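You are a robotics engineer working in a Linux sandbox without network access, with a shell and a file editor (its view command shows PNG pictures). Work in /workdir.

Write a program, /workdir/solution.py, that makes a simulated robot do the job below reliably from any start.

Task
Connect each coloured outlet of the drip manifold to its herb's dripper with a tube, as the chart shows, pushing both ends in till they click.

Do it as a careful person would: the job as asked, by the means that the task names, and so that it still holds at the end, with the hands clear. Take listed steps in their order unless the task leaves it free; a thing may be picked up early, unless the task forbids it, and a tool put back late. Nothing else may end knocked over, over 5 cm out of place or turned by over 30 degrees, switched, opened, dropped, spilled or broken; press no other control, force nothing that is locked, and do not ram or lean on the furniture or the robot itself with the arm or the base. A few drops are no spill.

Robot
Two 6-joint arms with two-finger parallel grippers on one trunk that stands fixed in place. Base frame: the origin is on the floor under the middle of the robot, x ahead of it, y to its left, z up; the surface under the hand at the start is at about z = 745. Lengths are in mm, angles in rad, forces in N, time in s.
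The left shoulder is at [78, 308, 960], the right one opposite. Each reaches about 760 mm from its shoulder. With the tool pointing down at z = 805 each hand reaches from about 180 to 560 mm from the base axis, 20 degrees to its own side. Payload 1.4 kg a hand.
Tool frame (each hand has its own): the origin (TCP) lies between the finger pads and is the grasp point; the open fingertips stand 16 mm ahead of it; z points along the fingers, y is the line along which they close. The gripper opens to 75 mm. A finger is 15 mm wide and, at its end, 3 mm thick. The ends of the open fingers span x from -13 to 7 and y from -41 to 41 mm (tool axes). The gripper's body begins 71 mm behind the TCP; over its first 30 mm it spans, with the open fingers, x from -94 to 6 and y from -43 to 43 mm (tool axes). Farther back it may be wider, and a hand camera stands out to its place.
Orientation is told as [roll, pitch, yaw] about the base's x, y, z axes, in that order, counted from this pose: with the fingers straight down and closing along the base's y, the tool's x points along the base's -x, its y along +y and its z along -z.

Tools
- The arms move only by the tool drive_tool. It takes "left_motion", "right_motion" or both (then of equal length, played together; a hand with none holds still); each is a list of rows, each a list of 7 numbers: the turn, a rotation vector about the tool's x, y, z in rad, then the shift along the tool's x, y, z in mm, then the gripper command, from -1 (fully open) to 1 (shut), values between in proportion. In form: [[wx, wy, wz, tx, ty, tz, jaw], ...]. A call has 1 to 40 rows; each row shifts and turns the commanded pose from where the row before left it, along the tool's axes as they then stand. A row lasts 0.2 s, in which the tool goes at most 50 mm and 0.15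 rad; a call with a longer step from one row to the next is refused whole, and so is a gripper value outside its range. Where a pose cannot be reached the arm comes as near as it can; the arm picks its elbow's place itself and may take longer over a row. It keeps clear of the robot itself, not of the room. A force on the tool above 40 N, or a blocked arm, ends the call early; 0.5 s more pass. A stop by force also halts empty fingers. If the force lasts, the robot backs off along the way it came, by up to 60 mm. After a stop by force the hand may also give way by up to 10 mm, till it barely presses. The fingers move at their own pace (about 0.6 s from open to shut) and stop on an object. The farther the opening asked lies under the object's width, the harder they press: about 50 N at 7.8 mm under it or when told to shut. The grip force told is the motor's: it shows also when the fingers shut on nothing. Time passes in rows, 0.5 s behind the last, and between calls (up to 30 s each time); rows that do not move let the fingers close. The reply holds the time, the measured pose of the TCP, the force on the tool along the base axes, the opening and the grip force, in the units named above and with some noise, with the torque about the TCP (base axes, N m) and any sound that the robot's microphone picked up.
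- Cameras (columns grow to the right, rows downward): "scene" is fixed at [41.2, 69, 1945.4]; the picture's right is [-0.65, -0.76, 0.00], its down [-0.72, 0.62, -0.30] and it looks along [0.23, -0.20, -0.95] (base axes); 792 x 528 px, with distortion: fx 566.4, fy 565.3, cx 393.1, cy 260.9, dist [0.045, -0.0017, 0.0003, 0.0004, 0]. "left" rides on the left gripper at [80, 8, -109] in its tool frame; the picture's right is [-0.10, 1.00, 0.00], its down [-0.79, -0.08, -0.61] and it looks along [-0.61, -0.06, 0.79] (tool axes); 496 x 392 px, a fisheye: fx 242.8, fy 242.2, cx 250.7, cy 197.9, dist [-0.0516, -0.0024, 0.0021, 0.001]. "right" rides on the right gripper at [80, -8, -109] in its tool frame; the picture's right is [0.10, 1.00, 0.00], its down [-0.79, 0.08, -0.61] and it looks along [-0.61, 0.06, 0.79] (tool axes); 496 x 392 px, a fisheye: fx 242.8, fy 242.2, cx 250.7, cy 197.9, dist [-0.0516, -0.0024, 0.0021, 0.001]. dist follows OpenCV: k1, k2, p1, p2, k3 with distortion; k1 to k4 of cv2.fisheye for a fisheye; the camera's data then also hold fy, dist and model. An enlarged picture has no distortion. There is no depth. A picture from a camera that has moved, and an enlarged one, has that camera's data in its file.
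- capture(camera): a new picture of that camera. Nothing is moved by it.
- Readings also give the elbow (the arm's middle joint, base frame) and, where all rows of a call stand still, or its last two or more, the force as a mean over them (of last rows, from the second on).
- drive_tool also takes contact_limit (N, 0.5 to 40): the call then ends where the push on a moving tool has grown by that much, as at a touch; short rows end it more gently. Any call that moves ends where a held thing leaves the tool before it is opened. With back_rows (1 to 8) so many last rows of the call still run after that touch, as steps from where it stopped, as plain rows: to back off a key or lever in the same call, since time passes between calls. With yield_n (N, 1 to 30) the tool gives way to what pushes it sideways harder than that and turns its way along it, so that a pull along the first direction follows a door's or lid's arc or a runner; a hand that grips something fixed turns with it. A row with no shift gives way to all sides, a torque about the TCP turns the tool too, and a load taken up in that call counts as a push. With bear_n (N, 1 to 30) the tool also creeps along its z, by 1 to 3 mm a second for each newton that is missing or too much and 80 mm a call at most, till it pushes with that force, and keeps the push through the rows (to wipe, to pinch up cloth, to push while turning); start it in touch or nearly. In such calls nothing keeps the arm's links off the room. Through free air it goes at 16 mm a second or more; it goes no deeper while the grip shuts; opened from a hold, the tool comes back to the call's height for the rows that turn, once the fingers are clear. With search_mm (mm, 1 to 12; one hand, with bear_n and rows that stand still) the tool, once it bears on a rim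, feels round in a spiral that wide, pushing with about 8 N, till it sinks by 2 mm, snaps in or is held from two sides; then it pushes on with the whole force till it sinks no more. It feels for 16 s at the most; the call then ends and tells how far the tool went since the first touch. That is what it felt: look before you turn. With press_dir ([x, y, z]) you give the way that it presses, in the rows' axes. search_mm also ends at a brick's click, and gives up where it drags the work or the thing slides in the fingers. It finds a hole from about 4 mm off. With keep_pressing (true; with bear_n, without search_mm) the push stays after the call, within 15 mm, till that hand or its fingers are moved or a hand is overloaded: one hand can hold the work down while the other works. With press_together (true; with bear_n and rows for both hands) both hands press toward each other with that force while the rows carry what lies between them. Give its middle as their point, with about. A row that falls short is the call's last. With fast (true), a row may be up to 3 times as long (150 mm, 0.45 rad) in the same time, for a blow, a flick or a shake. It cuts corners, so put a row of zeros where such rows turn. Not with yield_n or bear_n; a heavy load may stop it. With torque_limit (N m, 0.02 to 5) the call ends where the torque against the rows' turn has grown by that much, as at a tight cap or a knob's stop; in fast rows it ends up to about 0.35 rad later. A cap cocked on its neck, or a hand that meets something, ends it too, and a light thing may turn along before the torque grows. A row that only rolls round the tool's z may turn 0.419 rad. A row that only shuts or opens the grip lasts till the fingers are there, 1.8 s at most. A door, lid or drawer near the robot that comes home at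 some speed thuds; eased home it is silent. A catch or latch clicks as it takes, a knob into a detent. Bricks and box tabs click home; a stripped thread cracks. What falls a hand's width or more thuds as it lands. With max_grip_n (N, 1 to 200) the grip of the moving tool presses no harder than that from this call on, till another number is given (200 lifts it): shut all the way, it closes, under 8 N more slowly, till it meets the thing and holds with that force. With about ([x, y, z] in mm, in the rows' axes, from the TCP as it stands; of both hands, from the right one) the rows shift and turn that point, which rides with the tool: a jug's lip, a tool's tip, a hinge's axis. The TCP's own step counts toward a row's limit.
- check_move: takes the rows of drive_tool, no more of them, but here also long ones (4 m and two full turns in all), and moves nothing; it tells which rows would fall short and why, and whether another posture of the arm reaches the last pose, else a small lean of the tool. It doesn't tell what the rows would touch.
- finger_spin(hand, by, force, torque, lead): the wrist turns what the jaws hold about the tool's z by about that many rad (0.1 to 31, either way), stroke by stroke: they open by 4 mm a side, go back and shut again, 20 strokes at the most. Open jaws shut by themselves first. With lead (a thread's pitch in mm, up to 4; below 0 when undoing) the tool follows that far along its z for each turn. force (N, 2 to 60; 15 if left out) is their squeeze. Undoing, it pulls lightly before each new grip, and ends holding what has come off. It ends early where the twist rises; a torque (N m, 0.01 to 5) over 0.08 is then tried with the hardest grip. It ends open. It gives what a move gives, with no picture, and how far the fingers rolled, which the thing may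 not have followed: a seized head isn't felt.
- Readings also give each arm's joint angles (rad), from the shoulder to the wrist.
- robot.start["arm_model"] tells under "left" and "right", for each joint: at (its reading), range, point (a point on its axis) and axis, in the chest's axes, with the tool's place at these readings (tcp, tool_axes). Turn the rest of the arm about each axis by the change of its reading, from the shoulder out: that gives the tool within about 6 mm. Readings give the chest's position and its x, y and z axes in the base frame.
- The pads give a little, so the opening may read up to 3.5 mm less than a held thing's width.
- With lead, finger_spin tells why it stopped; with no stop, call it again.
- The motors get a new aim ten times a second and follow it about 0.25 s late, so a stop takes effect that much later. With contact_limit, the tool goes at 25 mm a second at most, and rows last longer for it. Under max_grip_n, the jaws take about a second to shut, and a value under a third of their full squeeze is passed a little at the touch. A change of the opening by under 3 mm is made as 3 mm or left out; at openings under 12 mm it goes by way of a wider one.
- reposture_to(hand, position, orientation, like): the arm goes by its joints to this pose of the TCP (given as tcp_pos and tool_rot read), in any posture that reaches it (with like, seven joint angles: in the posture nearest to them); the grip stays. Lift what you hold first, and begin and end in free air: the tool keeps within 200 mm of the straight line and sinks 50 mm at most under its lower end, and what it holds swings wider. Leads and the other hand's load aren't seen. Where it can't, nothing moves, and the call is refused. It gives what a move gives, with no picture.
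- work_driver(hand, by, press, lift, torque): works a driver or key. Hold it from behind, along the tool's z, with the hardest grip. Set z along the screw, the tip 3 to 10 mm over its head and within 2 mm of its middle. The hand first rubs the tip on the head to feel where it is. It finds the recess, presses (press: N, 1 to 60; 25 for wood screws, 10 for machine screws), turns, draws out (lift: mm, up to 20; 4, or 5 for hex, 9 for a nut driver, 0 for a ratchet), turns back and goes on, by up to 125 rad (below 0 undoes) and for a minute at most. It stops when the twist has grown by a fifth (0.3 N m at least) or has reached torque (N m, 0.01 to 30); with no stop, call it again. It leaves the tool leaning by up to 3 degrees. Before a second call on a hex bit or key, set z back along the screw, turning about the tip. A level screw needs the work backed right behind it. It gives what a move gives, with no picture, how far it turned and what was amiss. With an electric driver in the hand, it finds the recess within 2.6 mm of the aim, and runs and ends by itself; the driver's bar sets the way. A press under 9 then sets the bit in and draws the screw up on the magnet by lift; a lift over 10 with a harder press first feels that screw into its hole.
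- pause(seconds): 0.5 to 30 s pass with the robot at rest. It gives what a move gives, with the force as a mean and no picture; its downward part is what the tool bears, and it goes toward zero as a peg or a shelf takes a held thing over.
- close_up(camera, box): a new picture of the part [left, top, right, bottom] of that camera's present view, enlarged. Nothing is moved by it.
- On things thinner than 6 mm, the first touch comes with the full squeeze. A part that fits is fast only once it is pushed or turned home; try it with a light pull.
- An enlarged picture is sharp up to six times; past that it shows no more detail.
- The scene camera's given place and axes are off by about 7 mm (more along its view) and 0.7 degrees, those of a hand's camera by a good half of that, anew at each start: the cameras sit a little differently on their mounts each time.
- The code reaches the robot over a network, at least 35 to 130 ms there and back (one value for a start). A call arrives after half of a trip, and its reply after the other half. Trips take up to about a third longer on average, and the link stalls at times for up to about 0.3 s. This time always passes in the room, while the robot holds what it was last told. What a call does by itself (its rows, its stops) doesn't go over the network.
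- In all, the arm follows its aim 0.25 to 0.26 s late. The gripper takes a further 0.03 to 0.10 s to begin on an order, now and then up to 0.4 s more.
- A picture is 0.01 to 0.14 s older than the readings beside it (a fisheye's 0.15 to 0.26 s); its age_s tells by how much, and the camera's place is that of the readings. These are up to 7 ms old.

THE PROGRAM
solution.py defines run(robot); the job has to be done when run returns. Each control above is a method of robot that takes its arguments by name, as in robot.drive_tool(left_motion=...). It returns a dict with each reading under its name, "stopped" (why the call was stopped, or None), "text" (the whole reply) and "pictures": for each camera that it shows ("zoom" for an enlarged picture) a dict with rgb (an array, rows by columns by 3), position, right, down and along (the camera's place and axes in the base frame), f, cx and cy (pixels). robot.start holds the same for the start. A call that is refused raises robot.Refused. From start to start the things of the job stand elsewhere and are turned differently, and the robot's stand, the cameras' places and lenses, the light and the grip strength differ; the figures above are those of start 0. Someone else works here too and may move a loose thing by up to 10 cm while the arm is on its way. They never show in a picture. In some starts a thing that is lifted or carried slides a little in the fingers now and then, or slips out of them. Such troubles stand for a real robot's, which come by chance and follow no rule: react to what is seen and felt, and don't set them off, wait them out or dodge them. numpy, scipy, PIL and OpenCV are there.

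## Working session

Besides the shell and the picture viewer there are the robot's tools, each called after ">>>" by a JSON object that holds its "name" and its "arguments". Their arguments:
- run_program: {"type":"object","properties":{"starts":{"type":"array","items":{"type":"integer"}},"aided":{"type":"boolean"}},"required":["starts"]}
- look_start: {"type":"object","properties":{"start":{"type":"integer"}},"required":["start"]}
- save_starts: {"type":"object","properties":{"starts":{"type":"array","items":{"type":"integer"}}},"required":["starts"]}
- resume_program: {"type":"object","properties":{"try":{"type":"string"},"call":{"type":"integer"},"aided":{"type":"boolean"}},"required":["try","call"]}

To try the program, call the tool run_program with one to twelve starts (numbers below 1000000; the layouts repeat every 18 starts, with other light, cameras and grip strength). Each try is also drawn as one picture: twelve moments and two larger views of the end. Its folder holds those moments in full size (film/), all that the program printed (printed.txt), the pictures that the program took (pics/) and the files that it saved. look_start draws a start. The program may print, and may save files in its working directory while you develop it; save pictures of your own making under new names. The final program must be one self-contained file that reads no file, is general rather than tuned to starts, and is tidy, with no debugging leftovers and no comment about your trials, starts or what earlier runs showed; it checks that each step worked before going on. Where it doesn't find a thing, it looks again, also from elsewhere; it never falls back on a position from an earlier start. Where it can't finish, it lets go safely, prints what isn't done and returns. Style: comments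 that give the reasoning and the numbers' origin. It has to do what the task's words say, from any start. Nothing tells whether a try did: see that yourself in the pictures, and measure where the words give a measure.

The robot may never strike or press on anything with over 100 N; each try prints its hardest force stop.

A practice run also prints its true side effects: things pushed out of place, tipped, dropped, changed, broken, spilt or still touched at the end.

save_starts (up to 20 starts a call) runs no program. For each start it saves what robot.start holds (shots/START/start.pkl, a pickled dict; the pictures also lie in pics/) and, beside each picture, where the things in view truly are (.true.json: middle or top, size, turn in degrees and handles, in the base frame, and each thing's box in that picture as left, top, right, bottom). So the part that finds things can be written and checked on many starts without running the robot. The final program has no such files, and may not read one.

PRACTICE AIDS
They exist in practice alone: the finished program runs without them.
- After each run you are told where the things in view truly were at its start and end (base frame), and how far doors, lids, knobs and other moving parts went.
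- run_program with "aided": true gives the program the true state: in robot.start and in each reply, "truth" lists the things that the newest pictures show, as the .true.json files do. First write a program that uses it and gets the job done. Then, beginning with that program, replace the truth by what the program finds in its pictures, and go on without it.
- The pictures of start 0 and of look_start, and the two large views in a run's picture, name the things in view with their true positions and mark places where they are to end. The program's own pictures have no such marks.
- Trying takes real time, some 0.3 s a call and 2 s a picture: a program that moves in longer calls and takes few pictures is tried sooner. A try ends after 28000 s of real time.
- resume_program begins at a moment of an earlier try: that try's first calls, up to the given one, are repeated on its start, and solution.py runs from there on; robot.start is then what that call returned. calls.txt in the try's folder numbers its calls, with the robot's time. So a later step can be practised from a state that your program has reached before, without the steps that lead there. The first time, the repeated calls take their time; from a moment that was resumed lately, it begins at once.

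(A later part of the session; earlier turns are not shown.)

```bash
cd /workdir && cat src/a_geom.py src/b_cam.py src/c_fit.py src/d_rig.py
```

```text
import functools
import itertools
import re
from collections import namedtuple

import cv2
import numpy as np
from PIL import Image, ImageDraw, ImageFont
from scipy.optimize import linear_sum_assignment
from scipy.spatial.transform import Rotation

EX, EY, UP = np.eye(3)
DEG = np.pi / 180
HANDS = ('left', 'right')


# ---------------------------------------------------------------- geometry

def unit(v):
    v = np.asarray(v, float)
    return v / (np.linalg.norm(v, axis=-1, keepdims=True) + 1e-12)


def norm(v):
    return float(np.linalg.norm(v))


def cross(a, b):
    """Cross product of two plain vectors (numpy's own is slow for these)."""
    return np.array([a[1] * b[2] - a[2] * b[1], a[2] * b[0] - a[0] * b[2], a[0] * b[1] - a[1] * b[0]])


def rot(v):
    """Rotation matrix of a rotation vector."""
    angle = norm(v)
    x, y, z = np.asarray(v, float) / (angle + 1e-15)
    k = np.array([[0, -z, y], [z, 0, -x], [-y, x, 0]])
    return np.eye(3) + np.sin(angle) * k + (1 - np.cos(angle)) * k @ k


def rotvec(R):
    return Rotation.from_matrix(R).as_rotvec()


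def angle_between(a, b):
    return float(np.arctan2(norm(cross(a, b)), np.dot(a, b)))


def turn_onto(a, b):
    """The least rotation that takes direction a to direction b."""
    return rot(unit(cross(a, b)) * angle_between(a, b))


def heading(azimuth):
    return np.array([np.cos(azimuth), np.sin(azimuth), 0.])


def azimuth_of(v):
    return float(np.arctan2(v[1], v[0]))


def wrap(angle):
    return (angle + np.pi) % (2 * np.pi) - np.pi


def tool_axes(yaw, lean=0.):
    """Tool pointing down with its camera behind the heading yaw; lean swings the fingertips toward that heading."""
    return rot(UP * yaw) @ rot(-EY * lean) @ np.diag([-1., 1., -1.])


def lean_of(R):
    return float(np.arctan2(-R[2, 0], -R[2, 2]))


# ---------------------------------------------------------------- arm kinematics

JOINTS = [0, 1, 3, 4, 5, 6]                  # the third of the seven readings is a joint that this arm lacks
WRIST = np.array([-44., 0., -166.5])         # where the last two axes meet, in tool axes (from arm_model)
SHOULDER_OUT, UPPER_ARM, FOREARM, FOREARM_RISE, WRIST_LINK = 20., 264., 245., 60., 73.7   # from arm_model


class Kinematics:
    """One arm: base turn, three parallel pitch joints, wrist swing and wrist roll."""

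    def __init__(self, start, hand):
        model = start['arm_model'][hand]
        self.base = np.array(start['chest position']) + [*model['point'][0][:2], model['point'][1][2]]
        self.side = -np.sign(model['axis'][0][2])          # the two arms are mirror images
        self.low, self.high = np.array(model['range'])[JOINTS].T

    def chain(self, q):
        """TCP, tool axes, and a point on each joint's axis with that axis."""
        out = heading(-self.side * q[0])
        across = cross(UP, out)
        link = lambda a: np.sin(a) * out + np.cos(a) * UP
        shoulder = self.base + SHOULDER_OUT * out
        elbow = shoulder + UPPER_ARM * link(q[1])
        pitch = elbow + FOREARM * link(q[1] + q[2]) + FOREARM_RISE * link(q[1] + q[2] - np.pi / 2)
        last, swing = link(q[1] + q[2] + q[3]), link(q[1] + q[2] + q[3] - np.pi / 2)
        wrist = pitch + WRIST_LINK * last
        z = rot(swing * self.side * (q[4] - np.pi / 2)) @ last
        x = rot(-z * self.side * q[5]) @ -swing
        R = np.stack([x, cross(z, x), z], 1)
        points = np.array([self.base, shoulder, elbow, pitch, wrist, wrist])
        axes = np.array([-self.side * UP, across, across, across, self.side * swing, -self.side * z])
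        return wrist - R @ WRIST, R, points, axes

    def pose(self, q):
        return self.chain(q)[:2]

    def joints(self, p, R):
        """Joint angles for a tool pose, elbow up; None if it is too far away."""
        wrist = p + R @ WRIST - self.base
        azimuth = azimuth_of(wrist)
        out = heading(azimuth)
        x, z = R[:, 0], R[:, 2]
        total = np.arctan2(z @ out, z[2]) % (2 * np.pi)
        last = np.sin(total) * out + np.cos(total) * UP
        swing = -np.cos(total) * out + np.sin(total) * UP
        pitch = wrist - WRIST_LINK * last - SHOULDER_OUT * out
        reach, fore = norm(pitch), np.hypot(FOREARM, FOREARM_RISE)
        bend = (reach ** 2 - UPPER_ARM ** 2 - fore ** 2) / (2 * UPPER_ARM * fore)
        if abs(bend) >= 1:
            return None
        bend = np.arccos(bend)
        shoulder = np.arctan2(pitch @ out, pitch[2]) - np.arctan2(fore * np.sin(bend), UPPER_ARM + fore * np.cos(bend))
        elbow = bend + np.arctan2(FOREARM_RISE, FOREARM)
        return np.array([-self.side * azimuth, shoulder, elbow, total - shoulder - elbow,
                         np.pi / 2 + self.side * np.arctan2(cross(last, z) @ swing, last @ z),
                         -self.side * np.arctan2(cross(-swing, x) @ z, -swing @ x)])

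    def margin(self, q):
        """How far (rad) the nearest joint stays from its limit; a nearly straight elbow counts as a limit."""
        return float(min(np.min(q - self.low), np.min(self.high - q), q[2] - 0.5))


# ---------------------------------------------------------------- pictures

class View:
    """A picture with its camera's place, axes and lens."""

    def __init__(self, picture):
        self.rgb = np.ascontiguousarray(picture['rgb'])
        self.position = np.array(picture['position'], float)
        u, _, vt = np.linalg.svd(np.stack([picture[k] for k in ('right', 'down', 'along')], 1))
        self.axes = u @ vt
        self.focal = np.array([picture['f'], picture.get('fy', picture['f'])], float)
        self.centre = np.array([picture['cx'], picture['cy']], float)
        self.dist = np.array(picture['dist'], float) if 'dist' in picture else None
        self.fisheye = picture.get('model') == 'fisheye'
        self.size = np.array(self.rgb.shape[1::-1])
        self.soft = cv2.GaussianBlur(self.rgb.astype(np.float32), (0, 0), 0.7)

    def project(self, points):
        local = (np.asarray(points, float) - self.position) @ self.axes
        xy, z, d = local[..., :2], local[..., 2:], self.dist
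        if self.fisheye:
            r = np.linalg.norm(xy, axis=-1, keepdims=True) + 1e-9
            t = np.minimum(np.arctan2(r, z), 1.6)
            xy = xy / r * t * (1 + t ** 2 * (d[0] + t ** 2 * (d[1] + t ** 2 * (d[2] + t ** 2 * d[3]))))
        else:
            xy = xy / np.maximum(z, 1.)
            if d is not None:
                r2 = np.minimum((xy ** 2).sum(-1, keepdims=True), 2.)
                xy = xy * (1 + r2 * (d[0] + r2 * d[1]) + 2 * (xy @ d[[3, 2]])[..., None]) + r2 * d[[3, 2]]
        return xy * self.focal + self.centre

    def rays(self, pixels):
        xy = (np.atleast_2d(pixels) - self.centre) / self.focal
        if self.dist is not None:
            undo = cv2.fisheye.undistortPoints if self.fisheye else cv2.undistortPoints
            xy = undo(xy[:, None], np.eye(3), self.dist).reshape(-1, 2)
        return unit(np.c_[xy, np.ones(len(xy))] @ self.axes.T)

    def on_level(self, pixels, z):
        """Where the rays of these pixels meet the level plane at height z."""
        rays = self.rays(pixels)
        return self.position + rays * (z - self.position[2]) / np.minimum(rays[:, 2:], -1e-3)

    def shows(self, points, border=3):
        """Which points fall inside the picture; a fisheye is black beyond about 63 degrees off its axis."""
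        pixels = self.project(points)
        ahead = unit(np.asarray(points, float) - self.position) @ self.axes[:, 2] > np.cos(61 * DEG)
        return ahead & np.all((pixels >= border) & (pixels <= self.size - 1 - border), -1)

    def pixels_per_mm(self, point):
        return self.focal[0] / norm(point - self.position)

    def box_around(self, points, border):
        """A square part of the picture that holds the points with border mm to spare."""
        points = np.atleast_2d(points)
        pixels = self.project(points)
        half = np.ptp(pixels, axis=0).max() / 2 + border * self.pixels_per_mm(points.mean(0))
        half = np.clip(half, self.size[0] / 14, self.size[1] / 2 - 1)      # past six times, zoom shows nothing more
        middle = np.clip((pixels.min(0) + pixels.max(0)) / 2, half, self.size - half)
        return [int(x) for x in (*(middle - half), *(middle + half))]

    def sample(self, pixels, image=None):
        grid = np.asarray(pixels, np.float32)
        flat = grid if grid.ndim == 3 else grid.reshape(-1, 1, 2)
        out = cv2.remap(self.soft if image is None else image, flat, None, cv2.INTER_LINEAR,
                        borderMode=cv2.BORDER_REPLICATE)
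        return out.reshape(grid.shape[:-1] + out.shape[2:])

    def flatten(self, corner, right, down, columns, rows, image=None):
        """A plane seen square-on: right and down are the steps in mm from one pixel to the next."""
        i, j = np.meshgrid(np.arange(columns), np.arange(rows))
        return self.sample(self.project(corner + i[..., None] * right + j[..., None] * down), image)


# ---------------------------------------------------------------- fitting known shapes to edges

class Pose:
    """A rigid placement: world = R @ own + t."""

    def __init__(self, t, R=np.eye(3)):
        self.t, self.R = np.array(t, float), np.array(R, float)

    def __call__(self, points):
        return np.asarray(points, float) @ self.R.T + self.t

    def __matmul__(self, other):
        return Pose(self(other.t), self.R @ other.R)

    def inverse(self):
        return Pose(-self.R.T @ self.t, self.R.T)

    def nudged(self, step, pivot):
        """Shifted by step[:3] and turned by step[3:] about the pivot."""
        Q = rot(step[3:])
        return Pose(pivot + Q @ (self.t - pivot) + step[:3], Q @ self.R)

    @property
    def z(self):
        return self.R[:, 2]


def raised(pose, by):
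    return Pose(pose.t + UP * by, pose.R)


def pixel_rates(view, points, pivot):
    """Pixels moved by each point for each of the six parts of a nudge: shape (points, 2, 6)."""
    pixels = view.project(points)
    moves = [e + 0 * points for e in np.eye(3)] + [np.cross(e, points - pivot) for e in np.eye(3)]
    sizes = [1e-2] * 3 + [1e-4] * 3
    return np.stack([(view.project(points + s * m) - pixels) / s for s, m in zip(sizes, moves)], -1)


def edge_normals(view, points, tangents):
    pixels = view.project(points)
    along = unit(view.project(points + 0.05 * tangents) - pixels)
    return pixels, np.stack([along[:, 1], -along[:, 0]], 1)


def find_edges(view, pixels, normals, reach, gate=None):
    """The best colour step along each normal within reach: its offset in pixels and a weight from 0 to 1."""
    step = 0.5 if reach < 4 else 1.
    d = np.arange(-np.ceil(reach / step) - 4, np.ceil(reach / step) + 5) * step
    line = pixels[:, None] + d[None, :, None] * normals[:, None]
    side = np.stack([-normals[:, 1], normals[:, 0]], 1)[:, None]
    colours = (view.sample(line - side) + view.sample(line) + view.sample(line + side)) / 3
    before, after = colours[:, 3:-5], colours[:, 5:-3]
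    contrast = np.linalg.norm(after - before, axis=2) / step / (np.linalg.norm(after + before, axis=2) / 2 + 40)
    d = d[4:-4]
    score = np.sqrt(contrast) * np.exp(-0.5 * (d / reach) ** 2)
    if gate is not None:
        score = score * gate(colours[:, :-8], colours[:, 8:])
    score[:, 1:-1] *= (contrast[:, 1:-1] >= contrast[:, :-2]) & (contrast[:, 1:-1] > contrast[:, 2:])
    i, k = score[:, 1:-1].argmax(1) + 1, np.arange(len(pixels))
    a, b, c = contrast[k, i - 1], contrast[k, i], contrast[k, i + 1]
    offset = d[i] + step * np.clip(0.5 * (a - c) / (a - 2 * b + c - 1e-9), -0.5, 0.5)
    return offset, np.clip((score[k, i] - 0.12) / 0.15, 0, 1)


def fit_edges(views, outline, pose, pivot, firmness, reaches, anchor=None):
    """Nudges pose till the shape's edges lie on the pictures' edges.

    outline(view, pose) gives groups of points, tangents, weights and a colour gate; firmness is the 6 x 6
    information with which the pose is tied to anchor. Returns the pose, the share of edge points that fit, and the information gained.
    """
    anchor = anchor or pose
    for reach in reaches:
        rates, offsets, weights, full = [], [], [], 1e-9
        for view in views:
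            for points, tangents, weight, gate in outline(view, pose):
                seen = view.shows(points) & (weight > 0)
                if seen.any():
                    pixels, normals = edge_normals(view, points[seen], tangents[seen])
                    offset, strength = find_edges(view, pixels, normals, reach, gate)
                    rates.append(np.einsum('ni,nij->nj', normals, pixel_rates(view, points[seen], pivot)))
                    offsets.append(offset)
                    weights.append(strength * weight[seen])
                    full += weight[seen].sum()
        if not rates:
            return pose, 0., np.zeros((6, 6))
        rates, offsets, weights = (np.concatenate(x) for x in (rates, offsets, weights))
        back = anchor @ pose.inverse()
        pull = firmness @ np.r_[back(pivot) - pivot, rotvec(back.R)]
        step = np.zeros(6)
        for scale in np.maximum(reach / np.array([1, 2, 3, 4]), 0.5):
            trust = weights / (1 + ((offsets - rates @ step) / scale) ** 2) ** 1.5
            gained = (rates.T * trust) @ rates
            step = np.linalg.solve(firmness + gained, pull + (rates.T * trust) @ offsets)
        pose = pose.nudged(step, pivot)
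    close = np.abs(offsets - rates @ step) < max(0.8, reach / 2.5)
    return pose, float((weights * close).sum() / full), gained


def spread(shift, turn):
    """Information of a pose that is known to shift (mm) and turn (degrees), each one number or three."""
    return np.diag(1 / np.r_[np.ones(3) * shift, np.ones(3) * np.multiply(turn, DEG)] ** 2)


# ---------------------------------------------------------------- manifold and planter

# Sizes of the parts, measured in pictures from the hand cameras. The rig's own frame has its origin on the table
# under the middle outlet and x toward the planter.
TABLE = 745.
COUNT = 7
OUTLET_PITCH, OUTLET_TOP = 56., 52.
DRIPPER_PITCH, DRIPPER_TOP, DRIPPER_BACK = 74., 100., 105.
SOCKET_SIZES = [(12.1, 13.8)] * COUNT + [(11.2, 16.2)] * COUNT      # radius and height
SOCKETS = np.array([[0, OUTLET_PITCH * (3 - i), OUTLET_TOP] for i in range(COUNT)] +
                   [[DRIPPER_BACK, DRIPPER_PITCH * (3 - i), DRIPPER_TOP] for i in range(COUNT)])


def socket_edges(eye, index, n):
    """Points and tangents on the visible edges of an upright socket, all in the rig's frame, and their weights."""
    top, (radius, height) = SOCKETS[index], SOCKET_SIZES[index]
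    toward = eye - top
    facing = azimuth_of(toward)
    graze = np.arccos(min(1., radius / np.hypot(toward[0], toward[1])))
    angles = np.r_[(np.arange(n) + 0.5) * 2 * np.pi / n - np.pi, np.linspace(-0.85, 0.85, n // 3) * graze]
    drop = np.r_[np.zeros(n), np.full(n // 3, height)]
    weight = np.r_[np.where(np.abs(angles[:n]) < graze, 0.6, 1.), np.full(n // 3, float(graze > 0.5))]
    sides = max(1, n // 10)
    angles = np.r_[angles, [graze] * sides, [-graze] * sides]
    drop = np.r_[drop, np.tile((np.arange(sides) + 0.5) / sides * height, 2)]
    weight = np.r_[weight, np.full(2 * sides, float(graze > 0.8))]
    out = np.stack([np.cos(facing + angles), np.sin(facing + angles), 0 * angles], 1)
    tangents = np.cross(UP, out)
    tangents[-2 * sides:] = UP
    return top + radius * out - drop[:, None] * UP, tangents, weight


def rig_outline(which, hidden=None):
    def outline(view, pose):
        eye = pose.inverse()(view.position)
        parts = [socket_edges(eye, i, int(np.clip(20 * view.pixels_per_mm(pose(SOCKETS[i])), 12, 70)))
                 for i in which]
        points, tangents, weights = (np.concatenate(x) for x in zip(*parts))
        points = pose(points)
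        return [(points, tangents @ pose.R.T, weights * ~hidden(view, points) if hidden else weights, None)]
    return outline


def socket_matches(view, slopes, pose, index, reach):
    """Shifts in the picture, up to reach pixels, at which a socket's outline lies on edges, with their merits."""
    points, tangents, weights = socket_edges(pose.inverse()(view.position), index, 24)
    pixels, normals = edge_normals(view, pose(points), tangents @ pose.R.T)
    size = 2 * reach + 1
    total = np.zeros((size, size), np.float32)
    for pixel, normal, weight in zip(pixels, normals, weights):
        direction = int(round(azimuth_of(normal) / np.pi * len(slopes))) % len(slopes)
        total += weight * cv2.getRectSubPix(slopes[direction], (size, size), tuple(map(float, pixel)))
    total /= weights.sum()
    rows, columns = np.nonzero((total >= cv2.dilate(total, np.ones((5, 5)))) & (total > 0.3))
    best = np.argsort(-total[rows, columns])[:6]
    return [(np.array([columns[k] - reach, rows[k] - reach], float), float(total[rows[k], columns[k]])) for k in best]


def edge_slopes(view):
    """For eight directions, how clearly each pixel lies on an edge across that direction (0 to 1)."""
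    image = np.log(view.soft + 25)
    dx, dy = cv2.Sobel(image, cv2.CV_32F, 1, 0) / 8, cv2.Sobel(image, cv2.CV_32F, 0, 1) / 8
    whole = np.sqrt((dx ** 2 + dy ** 2).sum(2)) + 1e-6
    slopes = []
    for angle in np.arange(8) * np.pi / 8:
        part = np.linalg.norm(float(np.cos(angle)) * dx + float(np.sin(angle)) * dy, axis=2)
        slopes.append(cv2.GaussianBlur((part / whole) ** 4 * whole / (whole + 0.04), (0, 0), 0.7))
    return slopes


def locate_rig(view, guess, shift, turn, hidden=None):
    """The rig's pose in a hand camera's picture, from a guess good to shift (mm) and turn (degrees about the camera).

    The sockets are matched one after the other, each match narrowing where the next may lie; the best chains are
    kept. Returns the pose, the matched sockets and the information gained, or None with fewer than four matches.
    """
    tops = guess(SOCKETS)
    usable = view.shows(tops, 0) & (unit(view.position - tops) @ guess.z > 0.15)
    if hidden:
        usable &= ~hidden(view, tops)
    rates = pixel_rates(view, tops, view.position)
    slopes = edge_slopes(view)
    prior = np.linalg.inv(spread(shift, turn))
    chains = [(0., np.zeros(6), prior, [])]
    for i in sorted(np.flatnonzero(usable), key=lambda i: norm(tops[i] - view.position)):
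        J = rates[i]
        reach = int(np.clip(2.8 * np.sqrt(np.diag(J @ prior @ J.T).max()) + 2, 4, 60))
        matches = socket_matches(view, slopes, guess, i, reach)
        grown = list(chains)
        for merit, mean, cover, used in chains:
            doubt = J @ cover @ J.T + np.eye(2) * (0.8 + 0.04 * norm(J @ mean)) ** 2
            inverse = np.linalg.inv(doubt)
            gain = cover @ J.T @ inverse
            for offset, quality in matches:
                miss = offset - J @ mean
                worth = 22 * (quality - 0.25) - 0.5 * miss @ inverse @ miss - 0.5 * np.log(np.linalg.det(doubt))
                if worth > -2:
                    grown.append((merit + worth, mean + gain @ miss, cover - gain @ J @ cover, used + [i]))
        chains = sorted(grown, key=lambda chain: -chain[0])[:40]
    _, mean, _, used = chains[0]
    if len(used) < 4:
        return None
    pose, _, gained = fit_edges([view], rig_outline(used, hidden), guess.nudged(mean, view.position), view.position,
                                spread(shift, turn), (3, 2, 1.5), guess)
    return pose, used, gained


def shifted(image, dx, dy):
    return cv2.warpAffine(image, np.float32([[1, 0, dx], [0, 1, dy]]), image.shape[1::-1],
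                          flags=cv2.INTER_LINEAR | cv2.WARP_INVERSE_MAP)


def search_rig(view):
    """The rig's pose from an overview, as two rows of seven evenly spaced discs, and how clear they are."""
    corner, cell = np.array([100., -700., TABLE]), 2.

    def discs(height):
        plan = view.flatten(corner + UP * height, cell * EX, cell * EY, 300, 700)
        plan = cv2.GaussianBlur(np.log(plan + 12), (0, 0), 1.5)
        ring = lambda mm, n: np.stack([shifted(plan, *(mm / cell * heading(a))[:2]) for a in np.arange(n) * 2 * np.pi / n])
        face, around = ring(6.6, 8), ring(21, 12)
        colour = face.mean(0)
        steps = np.linalg.norm(around - colour, axis=3) * (0.3 + 0.7 * (around.max(3) < colour.max(2) + 0.1))
        rough = np.linalg.norm(face - colour, axis=3).mean(0)
        return np.sqrt(np.clip(np.sort(steps, axis=0)[2:8].mean(0) - 1.5 * rough, 0, None))

    def row(likeness, pitch, yaw):
        at = lambda k: shifted(likeness, *(k * pitch / cell * heading(yaw + np.pi / 2))[:2])
        return np.mean([at(k) for k in range(-3, 4)], 0) - 0.5 * np.mean([at(k + 0.5) for k in range(-4, 4)], 0)

    outlets, drippers, best = discs(OUTLET_TOP), discs(DRIPPER_TOP), (-np.inf, None)
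    for yaw in np.arange(-12, 13) * DEG:
        behind = cv2.dilate(row(drippers, DRIPPER_PITCH, yaw), np.ones((5, 5), np.uint8))
        total = row(outlets, OUTLET_PITCH, yaw) + shifted(behind, *(DRIPPER_BACK / cell * heading(yaw))[:2])
        j, i = np.unravel_index(total.argmax(), total.shape)
        if total[j, i] > best[0]:
            best = float(total[j, i]), Pose(corner + cell * np.array([i, j, 0]), rot(UP * yaw))
    return best[1], best[0]
```

```bash
cd /workdir && cat src/e_conn.py
```

```text
# ---------------------------------------------------------------- tube connectors

# A connector's own frame has its origin in the middle of the teal body's front face and z along the spigot.
BODY_RADIUS, BODY_STRAIGHT, BODY_LENGTH, TAIL_RADIUS = 6.85, 22.7, 30.7, 4.1
NECK_RADIUS, SPIGOT_RADIUS, SPIGOT_LENGTH, TIP_RADIUS, TUBE_RADIUS = 1.75, 2.15, 10., 1.3, 2.5
TIP, TAIL = np.array([[0, 0, SPIGOT_LENGTH], [0, 0, -BODY_LENGTH]])


def tealness(rgb):
    """0 to 1. Green and blue are about equal and red is well under them; leaves and the outlets fail one or both."""
    r, g, b = rgb[..., 0], rgb[..., 1], rgb[..., 2]
    return np.clip(((np.minimum(g, b) - r - 0.7 * np.abs(g - b)) / (np.maximum(g, b) + 12) - 0.06) / 0.22, 0, 1)


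def coolness(rgb):
    """0 to 1, for teal that mirrors warm surroundings too: a hue from 140 to 205 degrees with some saturation."""
    r, g, b = rgb[..., 0], rgb[..., 1], rgb[..., 2]
    lead = np.minimum(1.3 * (b - r) - 0.3 * (g - r), 2. * (g - r) - (b - r))
    return np.clip((np.minimum(2 * lead, np.maximum(g, b) - r) / (np.maximum(g, b) + 12) - 0.03) / 0.14, 0, 1)


def teal_inside(inner, outer):
    """Gate for the body's edge. Its rim may be just greener than the table, and nearly black between the fingers."""
    green = lambda rgb: (rgb[..., 1] - rgb[..., 0]) / (rgb.max(-1) + 12)
    greener = np.clip((green(inner) - green(outer) - 0.05) / 0.15, 0, 1) * (green(inner) > -0.02)
    shaded = dark_inside(inner, outer) * np.clip((70 - inner.max(-1)) / 25, 0, 1)
    return np.max([np.clip(coolness(inner) / 0.6, 0, 1), 0.8 * greener, 0.8 * shaded], 0) * (1 - 0.9 * tealness(outer))


def dark_inside(inner, outer):
    return np.clip((outer.max(-1) / (inner.max(-1) + 8) - 1.1) / 0.4, 0, 1)


def spigot_inside(inner, outer):
    """Gate for the spigot's edge. It is dark grey, but in full light still lighter than the soil."""
    grey = (np.ptp(inner, axis=-1) < 0.2 * inner.max(-1)) & (inner.max(-1) < 130)
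    return np.maximum(dark_inside(inner, outer), 0.7 * grey * (outer.max(-1) < 130))


def rubber_outside(inner, outer):
    """Gate for where the tube or the spigot joins the body; both are darker than it and have no colour."""
    return np.maximum(np.clip((tealness(inner) - tealness(outer)) / 0.4, 0, 1), dark_inside(outer, inner) * (1 - tealness(outer)))


def is_faceted(back):
    """The body's middle is a prism, a little wider than its round ends and of varying width."""
    return (back > 3.2) & (back < 19.8)


def silhouette(eye, face, axis):
    """Points on the outline of the teal body with their outward normals; face and axis may be stacks of guesses.

    Also gives how far behind the face each point lies.
    """
    face, axis = face[..., None, :], axis[..., None, :]
    ray = unit(face - 12 * axis - eye)
    side = unit(np.cross(ray, axis))
    ahead = np.cross(side, ray)
    slant = (ahead * axis).sum(-1, keepdims=True)
    taper = np.arctan2(BODY_RADIUS - TAIL_RADIUS, BODY_LENGTH - BODY_STRAIGHT)
    cone = np.arccos(np.clip(-np.sin(taper) / slant, -1, 1))
    squash = np.sqrt(np.maximum(1 - slant ** 2, 0.02))
    arc = lambda round_ring: np.arctan2(np.sin(round_ring) * squash, np.cos(round_ring))
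    tail = np.arctan2(np.sin(cone), np.cos(cone) * squash)
    along = lambda values: np.reshape(values, (-1, 1)) + 0 * slant
    share = np.linspace(0.15, 0.85, 4)
    parts = [(arc(along(np.linspace(5, 80, 8) * DEG)), along(np.zeros(8))),
             (along(np.full(10, np.pi / 2)), along(np.linspace(1, BODY_STRAIGHT - 1, 10))),
             (cone + 0 * along(share), along(BODY_STRAIGHT + share * (BODY_LENGTH - BODY_STRAIGHT))),
             (arc(tail + (np.pi - tail) * along([0.1, 0.25])), along([BODY_LENGTH] * 2))]
    angle, back = (np.concatenate(x + x, -2) for x in zip(*parts))
    angle = angle * np.repeat([1., -1.], angle.shape[-2] // 2)[:, None]
    normals = np.cos(angle) * ahead + np.sin(angle) * side
    radius = np.interp(back, [BODY_STRAIGHT, BODY_LENGTH], [BODY_RADIUS, TAIL_RADIUS]) + 0.35 * is_faceted(back)
    radial = unit(normals - (normals * axis).sum(-1, keepdims=True) * axis)
    return face - back * axis + radius * radial, normals, back[..., 0]


def connector_outline(hidden=None, with_tip=True):
    def outline(view, pose):
        points, normals, back = silhouette(view.position, pose.t, pose.z)
        ray = unit(pose.t - view.position)
        mirrors = (back == 0) & (-0.4 < ray @ pose.z < 0)      # at a grazing view the face has the surroundings' colour
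        weights = np.where(is_faceted(back), 0.3, np.where(mirrors, 0.5, 1.))
        if hidden:
            weights = weights * ~hidden(view, points + normals)
        side = unit(cross(ray, pose.z))
        ahead = cross(side, ray)
        clear = BODY_RADIUS * max(0., ray @ pose.z) / (ahead @ pose.z) + 1      # the body hides the spigot's root
        along = np.r_[np.tile([5.5, 6.5, 7.5], 2), [SPIGOT_LENGTH] * 3]
        out = np.array([side] * 3 + [-side] * 3 + [ahead] * 3)
        end = TIP_RADIUS * unit(ahead - (ahead @ pose.z) * pose.z) + np.outer([-0.4, 0, 0.4], side)
        spigot = pose.t + along[:, None] * pose.z + np.vstack([SPIGOT_RADIUS * out[:6], end])
        near = lambda angles: np.outer(np.sin(angles), side) + np.outer(np.cos(angles), unit((ray @ pose.z) * pose.z - ray))
        rim, joint = near(np.linspace(-55, 55, 8) * DEG), near(np.array([-22, 0, 22]) * DEG)
        faces_us, tail_shows = ray @ pose.z < 0, (pose(TAIL) - view.position) @ pose.z > 0
        joints = np.vstack([pose(TAIL) + (TUBE_RADIUS if tail_shows else TAIL_RADIUS) * joint, pose.t + NECK_RADIUS * joint])
        return [(points, np.cross(ray, normals), weights * ~mirrors, teal_inside),
                (points, np.cross(ray, normals), weights * mirrors, None),
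                (spigot, np.cross(ray, out), 1. * (along > clear) * (with_tip | (along < SPIGOT_LENGTH)), spigot_inside),
                (pose.t + BODY_RADIUS * rim, np.cross(pose.z, rim), np.full(8, 0.6 * faces_us), None),
                (joints, np.cross(ray, np.repeat([-ahead, ahead], 3, 0)), 2 * np.repeat([1., faces_us], 3), rubber_outside)]
    return outline


def turned_rightly(view, connector):
    """From -1 to 1. Tipped toward the camera or away, the outline is the same; but only then does the dark spigot
    cover a part of the teal."""
    toward = unit(view.position - connector.t) @ connector.z
    point = connector([0, 0, 0.5 * BODY_RADIUS * abs(toward) / np.sqrt(1.001 - toward ** 2)])
    return float(np.clip(toward / 0.3, -1, 1) * (1 - 2 * tealness(view.sample(view.project(point)))))


def tip_fits(view, connector):
    """From 0 to 1: the dark spigot ends where it should. Its length tells the tilt better than the body does."""
    ray = unit(connector.t - view.position)
    ahead = unit(connector.z - (connector.z @ ray) * ray)
    return float(dark_inside(*view.sample(view.project(connector(TIP) + np.outer([-1., 2.], ahead)))))


def teal_match(view, teal, face, axis, margin, hidden=None):
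    """For stacks of guesses: how teal the picture is just inside the outline and not just outside (at best 1)."""
    points, normals, _ = silhouette(view.position, face, axis)
    step = view.sample(view.project(points - margin * normals), teal) - view.sample(view.project(points + margin * normals), teal)
    weight = ~hidden(view, points + normals) if hidden else np.ones(step.shape)
    return (step * weight).sum(-1) / np.maximum(weight.sum(-1), 20)


def placed(face, axis):
    return Pose(face, turn_onto(-UP, axis) @ np.diag([-1., 1., -1.]))


def middle_of(connector):
    return connector([0, 0, -BODY_LENGTH / 2])


def tilt_of(connector):
    return angle_between(connector.z, -UP)


def resting_height(axis):
    """Height of the front face's middle over the table for a connector that leans on its spigot or lies flat."""
    down = np.clip(-axis[..., 2], 0, 1)
    level = np.sqrt(1 - down ** 2)
    return np.maximum(BODY_RADIUS * level, SPIGOT_LENGTH * down + TIP_RADIUS * level)


def tube_behind(view, face, axis):
    """How much darker the picture is where the tube should leave than beyond the spigot's tip (-1 to 1)."""
    side = unit(np.cross(face - view.position, axis))

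    def darkest(distances):
        line = face[..., None, :] + distances[:, None] * axis[..., None, :]
        strip = [view.sample(view.project(line + k * side[..., None, :])).max(-1) for k in (-2, 0, 2)]
        return np.min(strip, 0).mean(-1)

    behind, beyond = darkest(np.linspace(-52, -38, 4)), darkest(np.linspace(15, 24, 4))
    return (beyond - behind) / (beyond + behind + 10)


def teal_spots(view):
    """Pixels in the middle of teal patches about as big as a connector near the table; larger patches are split."""
    count, labels, stats, _ = cv2.connectedComponentsWithStats((tealness(view.soft) > 0.3).astype(np.uint8))
    spots = []
    for k in np.flatnonzero(stats[1:, cv2.CC_STAT_AREA] >= 6) + 1:
        pixels = np.argwhere(labels == k)[:, ::-1].astype(float)
        point = view.on_level(pixels.mean(0), TABLE + 10)[0]
        if not (0 < point[0] < 900 and abs(point[1]) < 900):
            continue
        size = len(pixels) / view.pixels_per_mm(point) ** 2 / (2 * BODY_RADIUS * BODY_LENGTH)
        if 0.15 < size < 6:
            spots.append(pixels.mean(0))
        if 1.4 < size < 6:
            for direction in np.linalg.svd(pixels - pixels.mean(0), full_matrices=False)[2]:
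                half = (pixels - pixels.mean(0)) @ direction > 0
                spots += [pixels[half].mean(0), pixels[~half].mean(0)]
    return spots


def directions(tilts, step):
    return np.array([np.sin(t) * heading(a) - np.cos(t) * UP for t in tilts for a in np.arange(0, 360, step) * DEG])


def cover_of(view, faces, axes, hidden=None):
    """For stacks of guesses: how well each explains the teal and the dark tube behind it (at best about 1)."""
    scale = view.pixels_per_mm(faces[0])
    teal = cv2.GaussianBlur(np.maximum(tealness(view.soft), 0.7 * coolness(view.soft)), (0, 0), max(0.5, 0.8 * scale))
    return teal_match(view, teal, faces, axes, max(2., 1.3 / scale), hidden) + 0.3 * tube_behind(view, faces, axes)


def best_cover(view, middles, axes):
    faces = middles + 0.47 * BODY_LENGTH * axes
    merit = cover_of(view, faces, axes)
    best = merit.argmax()
    return placed(faces[best], axes[best]), float(merit[best])


def overlap(view, a, b):
    """The share of the smaller of two connectors' outlines that lies within the other's."""
    hulls = [cv2.convexHull(view.project(silhouette(view.position, c.t, c.z)[0]).astype(np.float32)) for c in (a, b)]
    return cv2.intersectConvexConvex(*hulls)[0] / (min(map(cv2.contourArea, hulls)) + 1e-6)


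def connector_on_table(view, spot, tilts=range(20, 91, 10)):
    """The connector at a teal patch, given that it lies on the table or leans on it with its spigot."""
    axes = directions(np.array(tilts) * DEG, 10)
    heights = TABLE + resting_height(axes) - 0.47 * BODY_LENGTH * axes[:, 2]
    return best_cover(view, view.on_level(np.tile(spot, (len(axes), 1)), heights[:, None]), axes)


def connectors_aloft(view, spot):
    """Guesses at several distances for a connector that rests on something else or hangs on its tube."""
    axes = directions(np.arange(0, 136, 15) * DEG, 15)
    lowest = view.on_level(spot, TABLE + 10)[0]
    guesses = [best_cover(view, np.tile(lowest + share * (view.position - lowest), (len(axes), 1)), axes)
               for share in np.arange(0, 0.6, 0.1)]
    return [guess for guess, _ in sorted(guesses, key=lambda guess: -guess[1])[:3]]


def is_on_table(connector):
    return abs(connector.t[2] - TABLE - resting_height(connector.z)) < 6 and connector.z[2] < 0.2


def lowered(view, connector):
    """From afar, its size tells a connector's distance to some percent only; near the table, that tells it better."""
    excess, ray = connector.t[2] - TABLE - resting_height(connector.z), connector.t - view.position
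    return Pose(connector.t - ray * excess / ray[2], connector.R) if excess < 12 else connector


def refine_resting(view, connector, hidden, aloft=False):
    """Edge fit of a connector outside the hand. A picture tells its distance poorly, so on the table the height of
    its resting point is kept near: the tip's if it leans on that, else the middle's."""
    leaning = connector.z[2] < -0.15
    pivot = connector(TIP) if leaning else middle_of(connector)
    level = unit(cross(UP, connector.z))
    firmness = spread([8, 8, 1.5], 20)
    firmness[3:, 3:] += np.outer(level, level) / ((15 if leaning else 4) * DEG) ** 2
    reaches = np.maximum(np.array([4., 3., 2., 1.2, 0.7, 0.5]) * view.pixels_per_mm(pivot), 1.5)
    return fit_edges([view], connector_outline(hidden), connector, pivot, spread(20, 25) if aloft else firmness, reaches)[:2]


def fits_in(view, hidden, guesses=()):
    """Edge fits, each with its merit, of these guesses and of all teal patches in an enlarged picture."""
    def fit(guess, aloft):
        found, quality = refine_resting(view, guess, hidden, aloft)
        cover = cover_of(view, found.t[None], found.z[None], hidden)[0]
        likely = 0.05 * (tilt_of(found) > 80 * DEG) - 0.1 * aloft
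        return found, (quality + cover) / 2 + likely + 0.1 * turned_rightly(view, found) + 0.15 * (tip_fits(view, found) - 1)

    fits = [fit(guess, not is_on_table(guess)) for guess in guesses]
    for spot in teal_spots(view):
        fits += [fit(connector_on_table(view, spot, tilts)[0], False) for tilts in ([90], [50, 60, 70], [20, 30, 40])]
        if max(merit for _, merit in fits[-3:]) < 0.6:
            fits += [fit(guess, True) for guess in connectors_aloft(view, spot)]
    return fits


def distinct(view, fits, known=()):
    """The best of these fits that cover neither one another nor the known connectors."""
    found = []
    for connector, _ in sorted(fits, key=lambda fit: -fit[1]):
        if all(overlap(view, connector, other) < 0.4 for other in [*known, *found]):
            found.append(connector)
    return found


PINCH = np.array([-1., 0., 8.])      # middle of the pads' hold in tool axes: a lightly held connector turns about it
OVERHANG = 16.                       # from there to the connector's face, so that the face clears the fingertips


def held_as(slant, overhang=OVERHANG):
    """A held connector in tool axes; slant is the angle from the tool's z to the spigot, toward the camera."""
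    axis = np.array([np.sin(slant), 0, np.cos(slant)])
    return placed(PINCH + overhang * axis, axis)


def slant_of(held):
    return float(np.arctan2(held.z[0], held.z[2]))


def overhang_of(held):
    return float((held.t - PINCH) @ held.z)


def offset_of(held):
    """How far the connector's axis passes by the middle of the pads, on the side of the fingertips."""
    return float((held.t - PINCH) @ cross(held.z, EY))


def search_held(view, tool, hidden):
    """For each range of slants, the way of sitting between the pads in which the connector covers the teal best."""
    slant, overhang, aside = (x.ravel() for x in np.meshgrid(np.arange(0, 130, 6) * DEG, np.arange(6, 25, 2.), [-3, 0, 3]))
    axes = np.c_[np.sin(slant), 0 * slant, np.cos(slant)]
    faces = PINCH + overhang[:, None] * axes + aside[:, None] * np.cross(EY, axes)
    teal = cv2.GaussianBlur(coolness(view.soft), (0, 0), 0.8 * view.pixels_per_mm(tool.t))
    merit = teal_match(view, teal, tool(faces), axes @ tool.R.T, 1.5, hidden)
    best = [(merit - (np.abs(slant / DEG - middle) > 10)).argmax() for middle in range(10, 120, 18)]
    return [placed(faces[i], axes[i]) for i in best]


def fit_held(view, tool, guesses, hidden, with_tip):
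    """Edge fit of the connector between the pads, from several guesses. Returns it in tool axes, with its fit."""
    axes = np.kron(np.eye(2), tool.R)
    firmness = axes @ spread([2.5, 1., 2.5], [1.5, 12, 1.5]) @ axes.T      # the pads leave it free in their plane only
    outline, scale = connector_outline(hidden, with_tip), view.pixels_per_mm(tool.t)

    def fit(guess, *reaches):
        found, quality, _ = fit_edges([view], outline, tool @ guess, tool(PINCH), firmness,
                                      np.array([*reaches, 0.8, 0.5, 0.35]) * scale)
        merit = quality + 0.1 * turned_rightly(view, found) + 0.15 * with_tip * (tip_fits(view, found) - 1)
        surprise = min(angle_between(found.z, tool.R @ guess.z) for guess in guesses) / 4
        return merit - surprise, quality, tool.inverse() @ found

    best_of = lambda *fits: max(fits, key=lambda fit: fit[0])
    best = best_of(*(fit(guess, 2.5, 1.5) for guess in guesses))
    if best[1] < 0.6:
        best = best_of(best, *(fit(guess, 2.5, 1.5) for guess in search_held(view, tool, hidden)))
    if best[0] < 0.8:      # the face's two rims lie close together, and the fit may have caught the wrong one
        best = best_of(best, *(fit(best[2].nudged(np.r_[shift * best[2].z, turn * DEG * EY], PINCH), 1.2)
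                               for turn in (0, -9, 9) for shift in (0, -2, 2)))
    return best[2], best[1]
```

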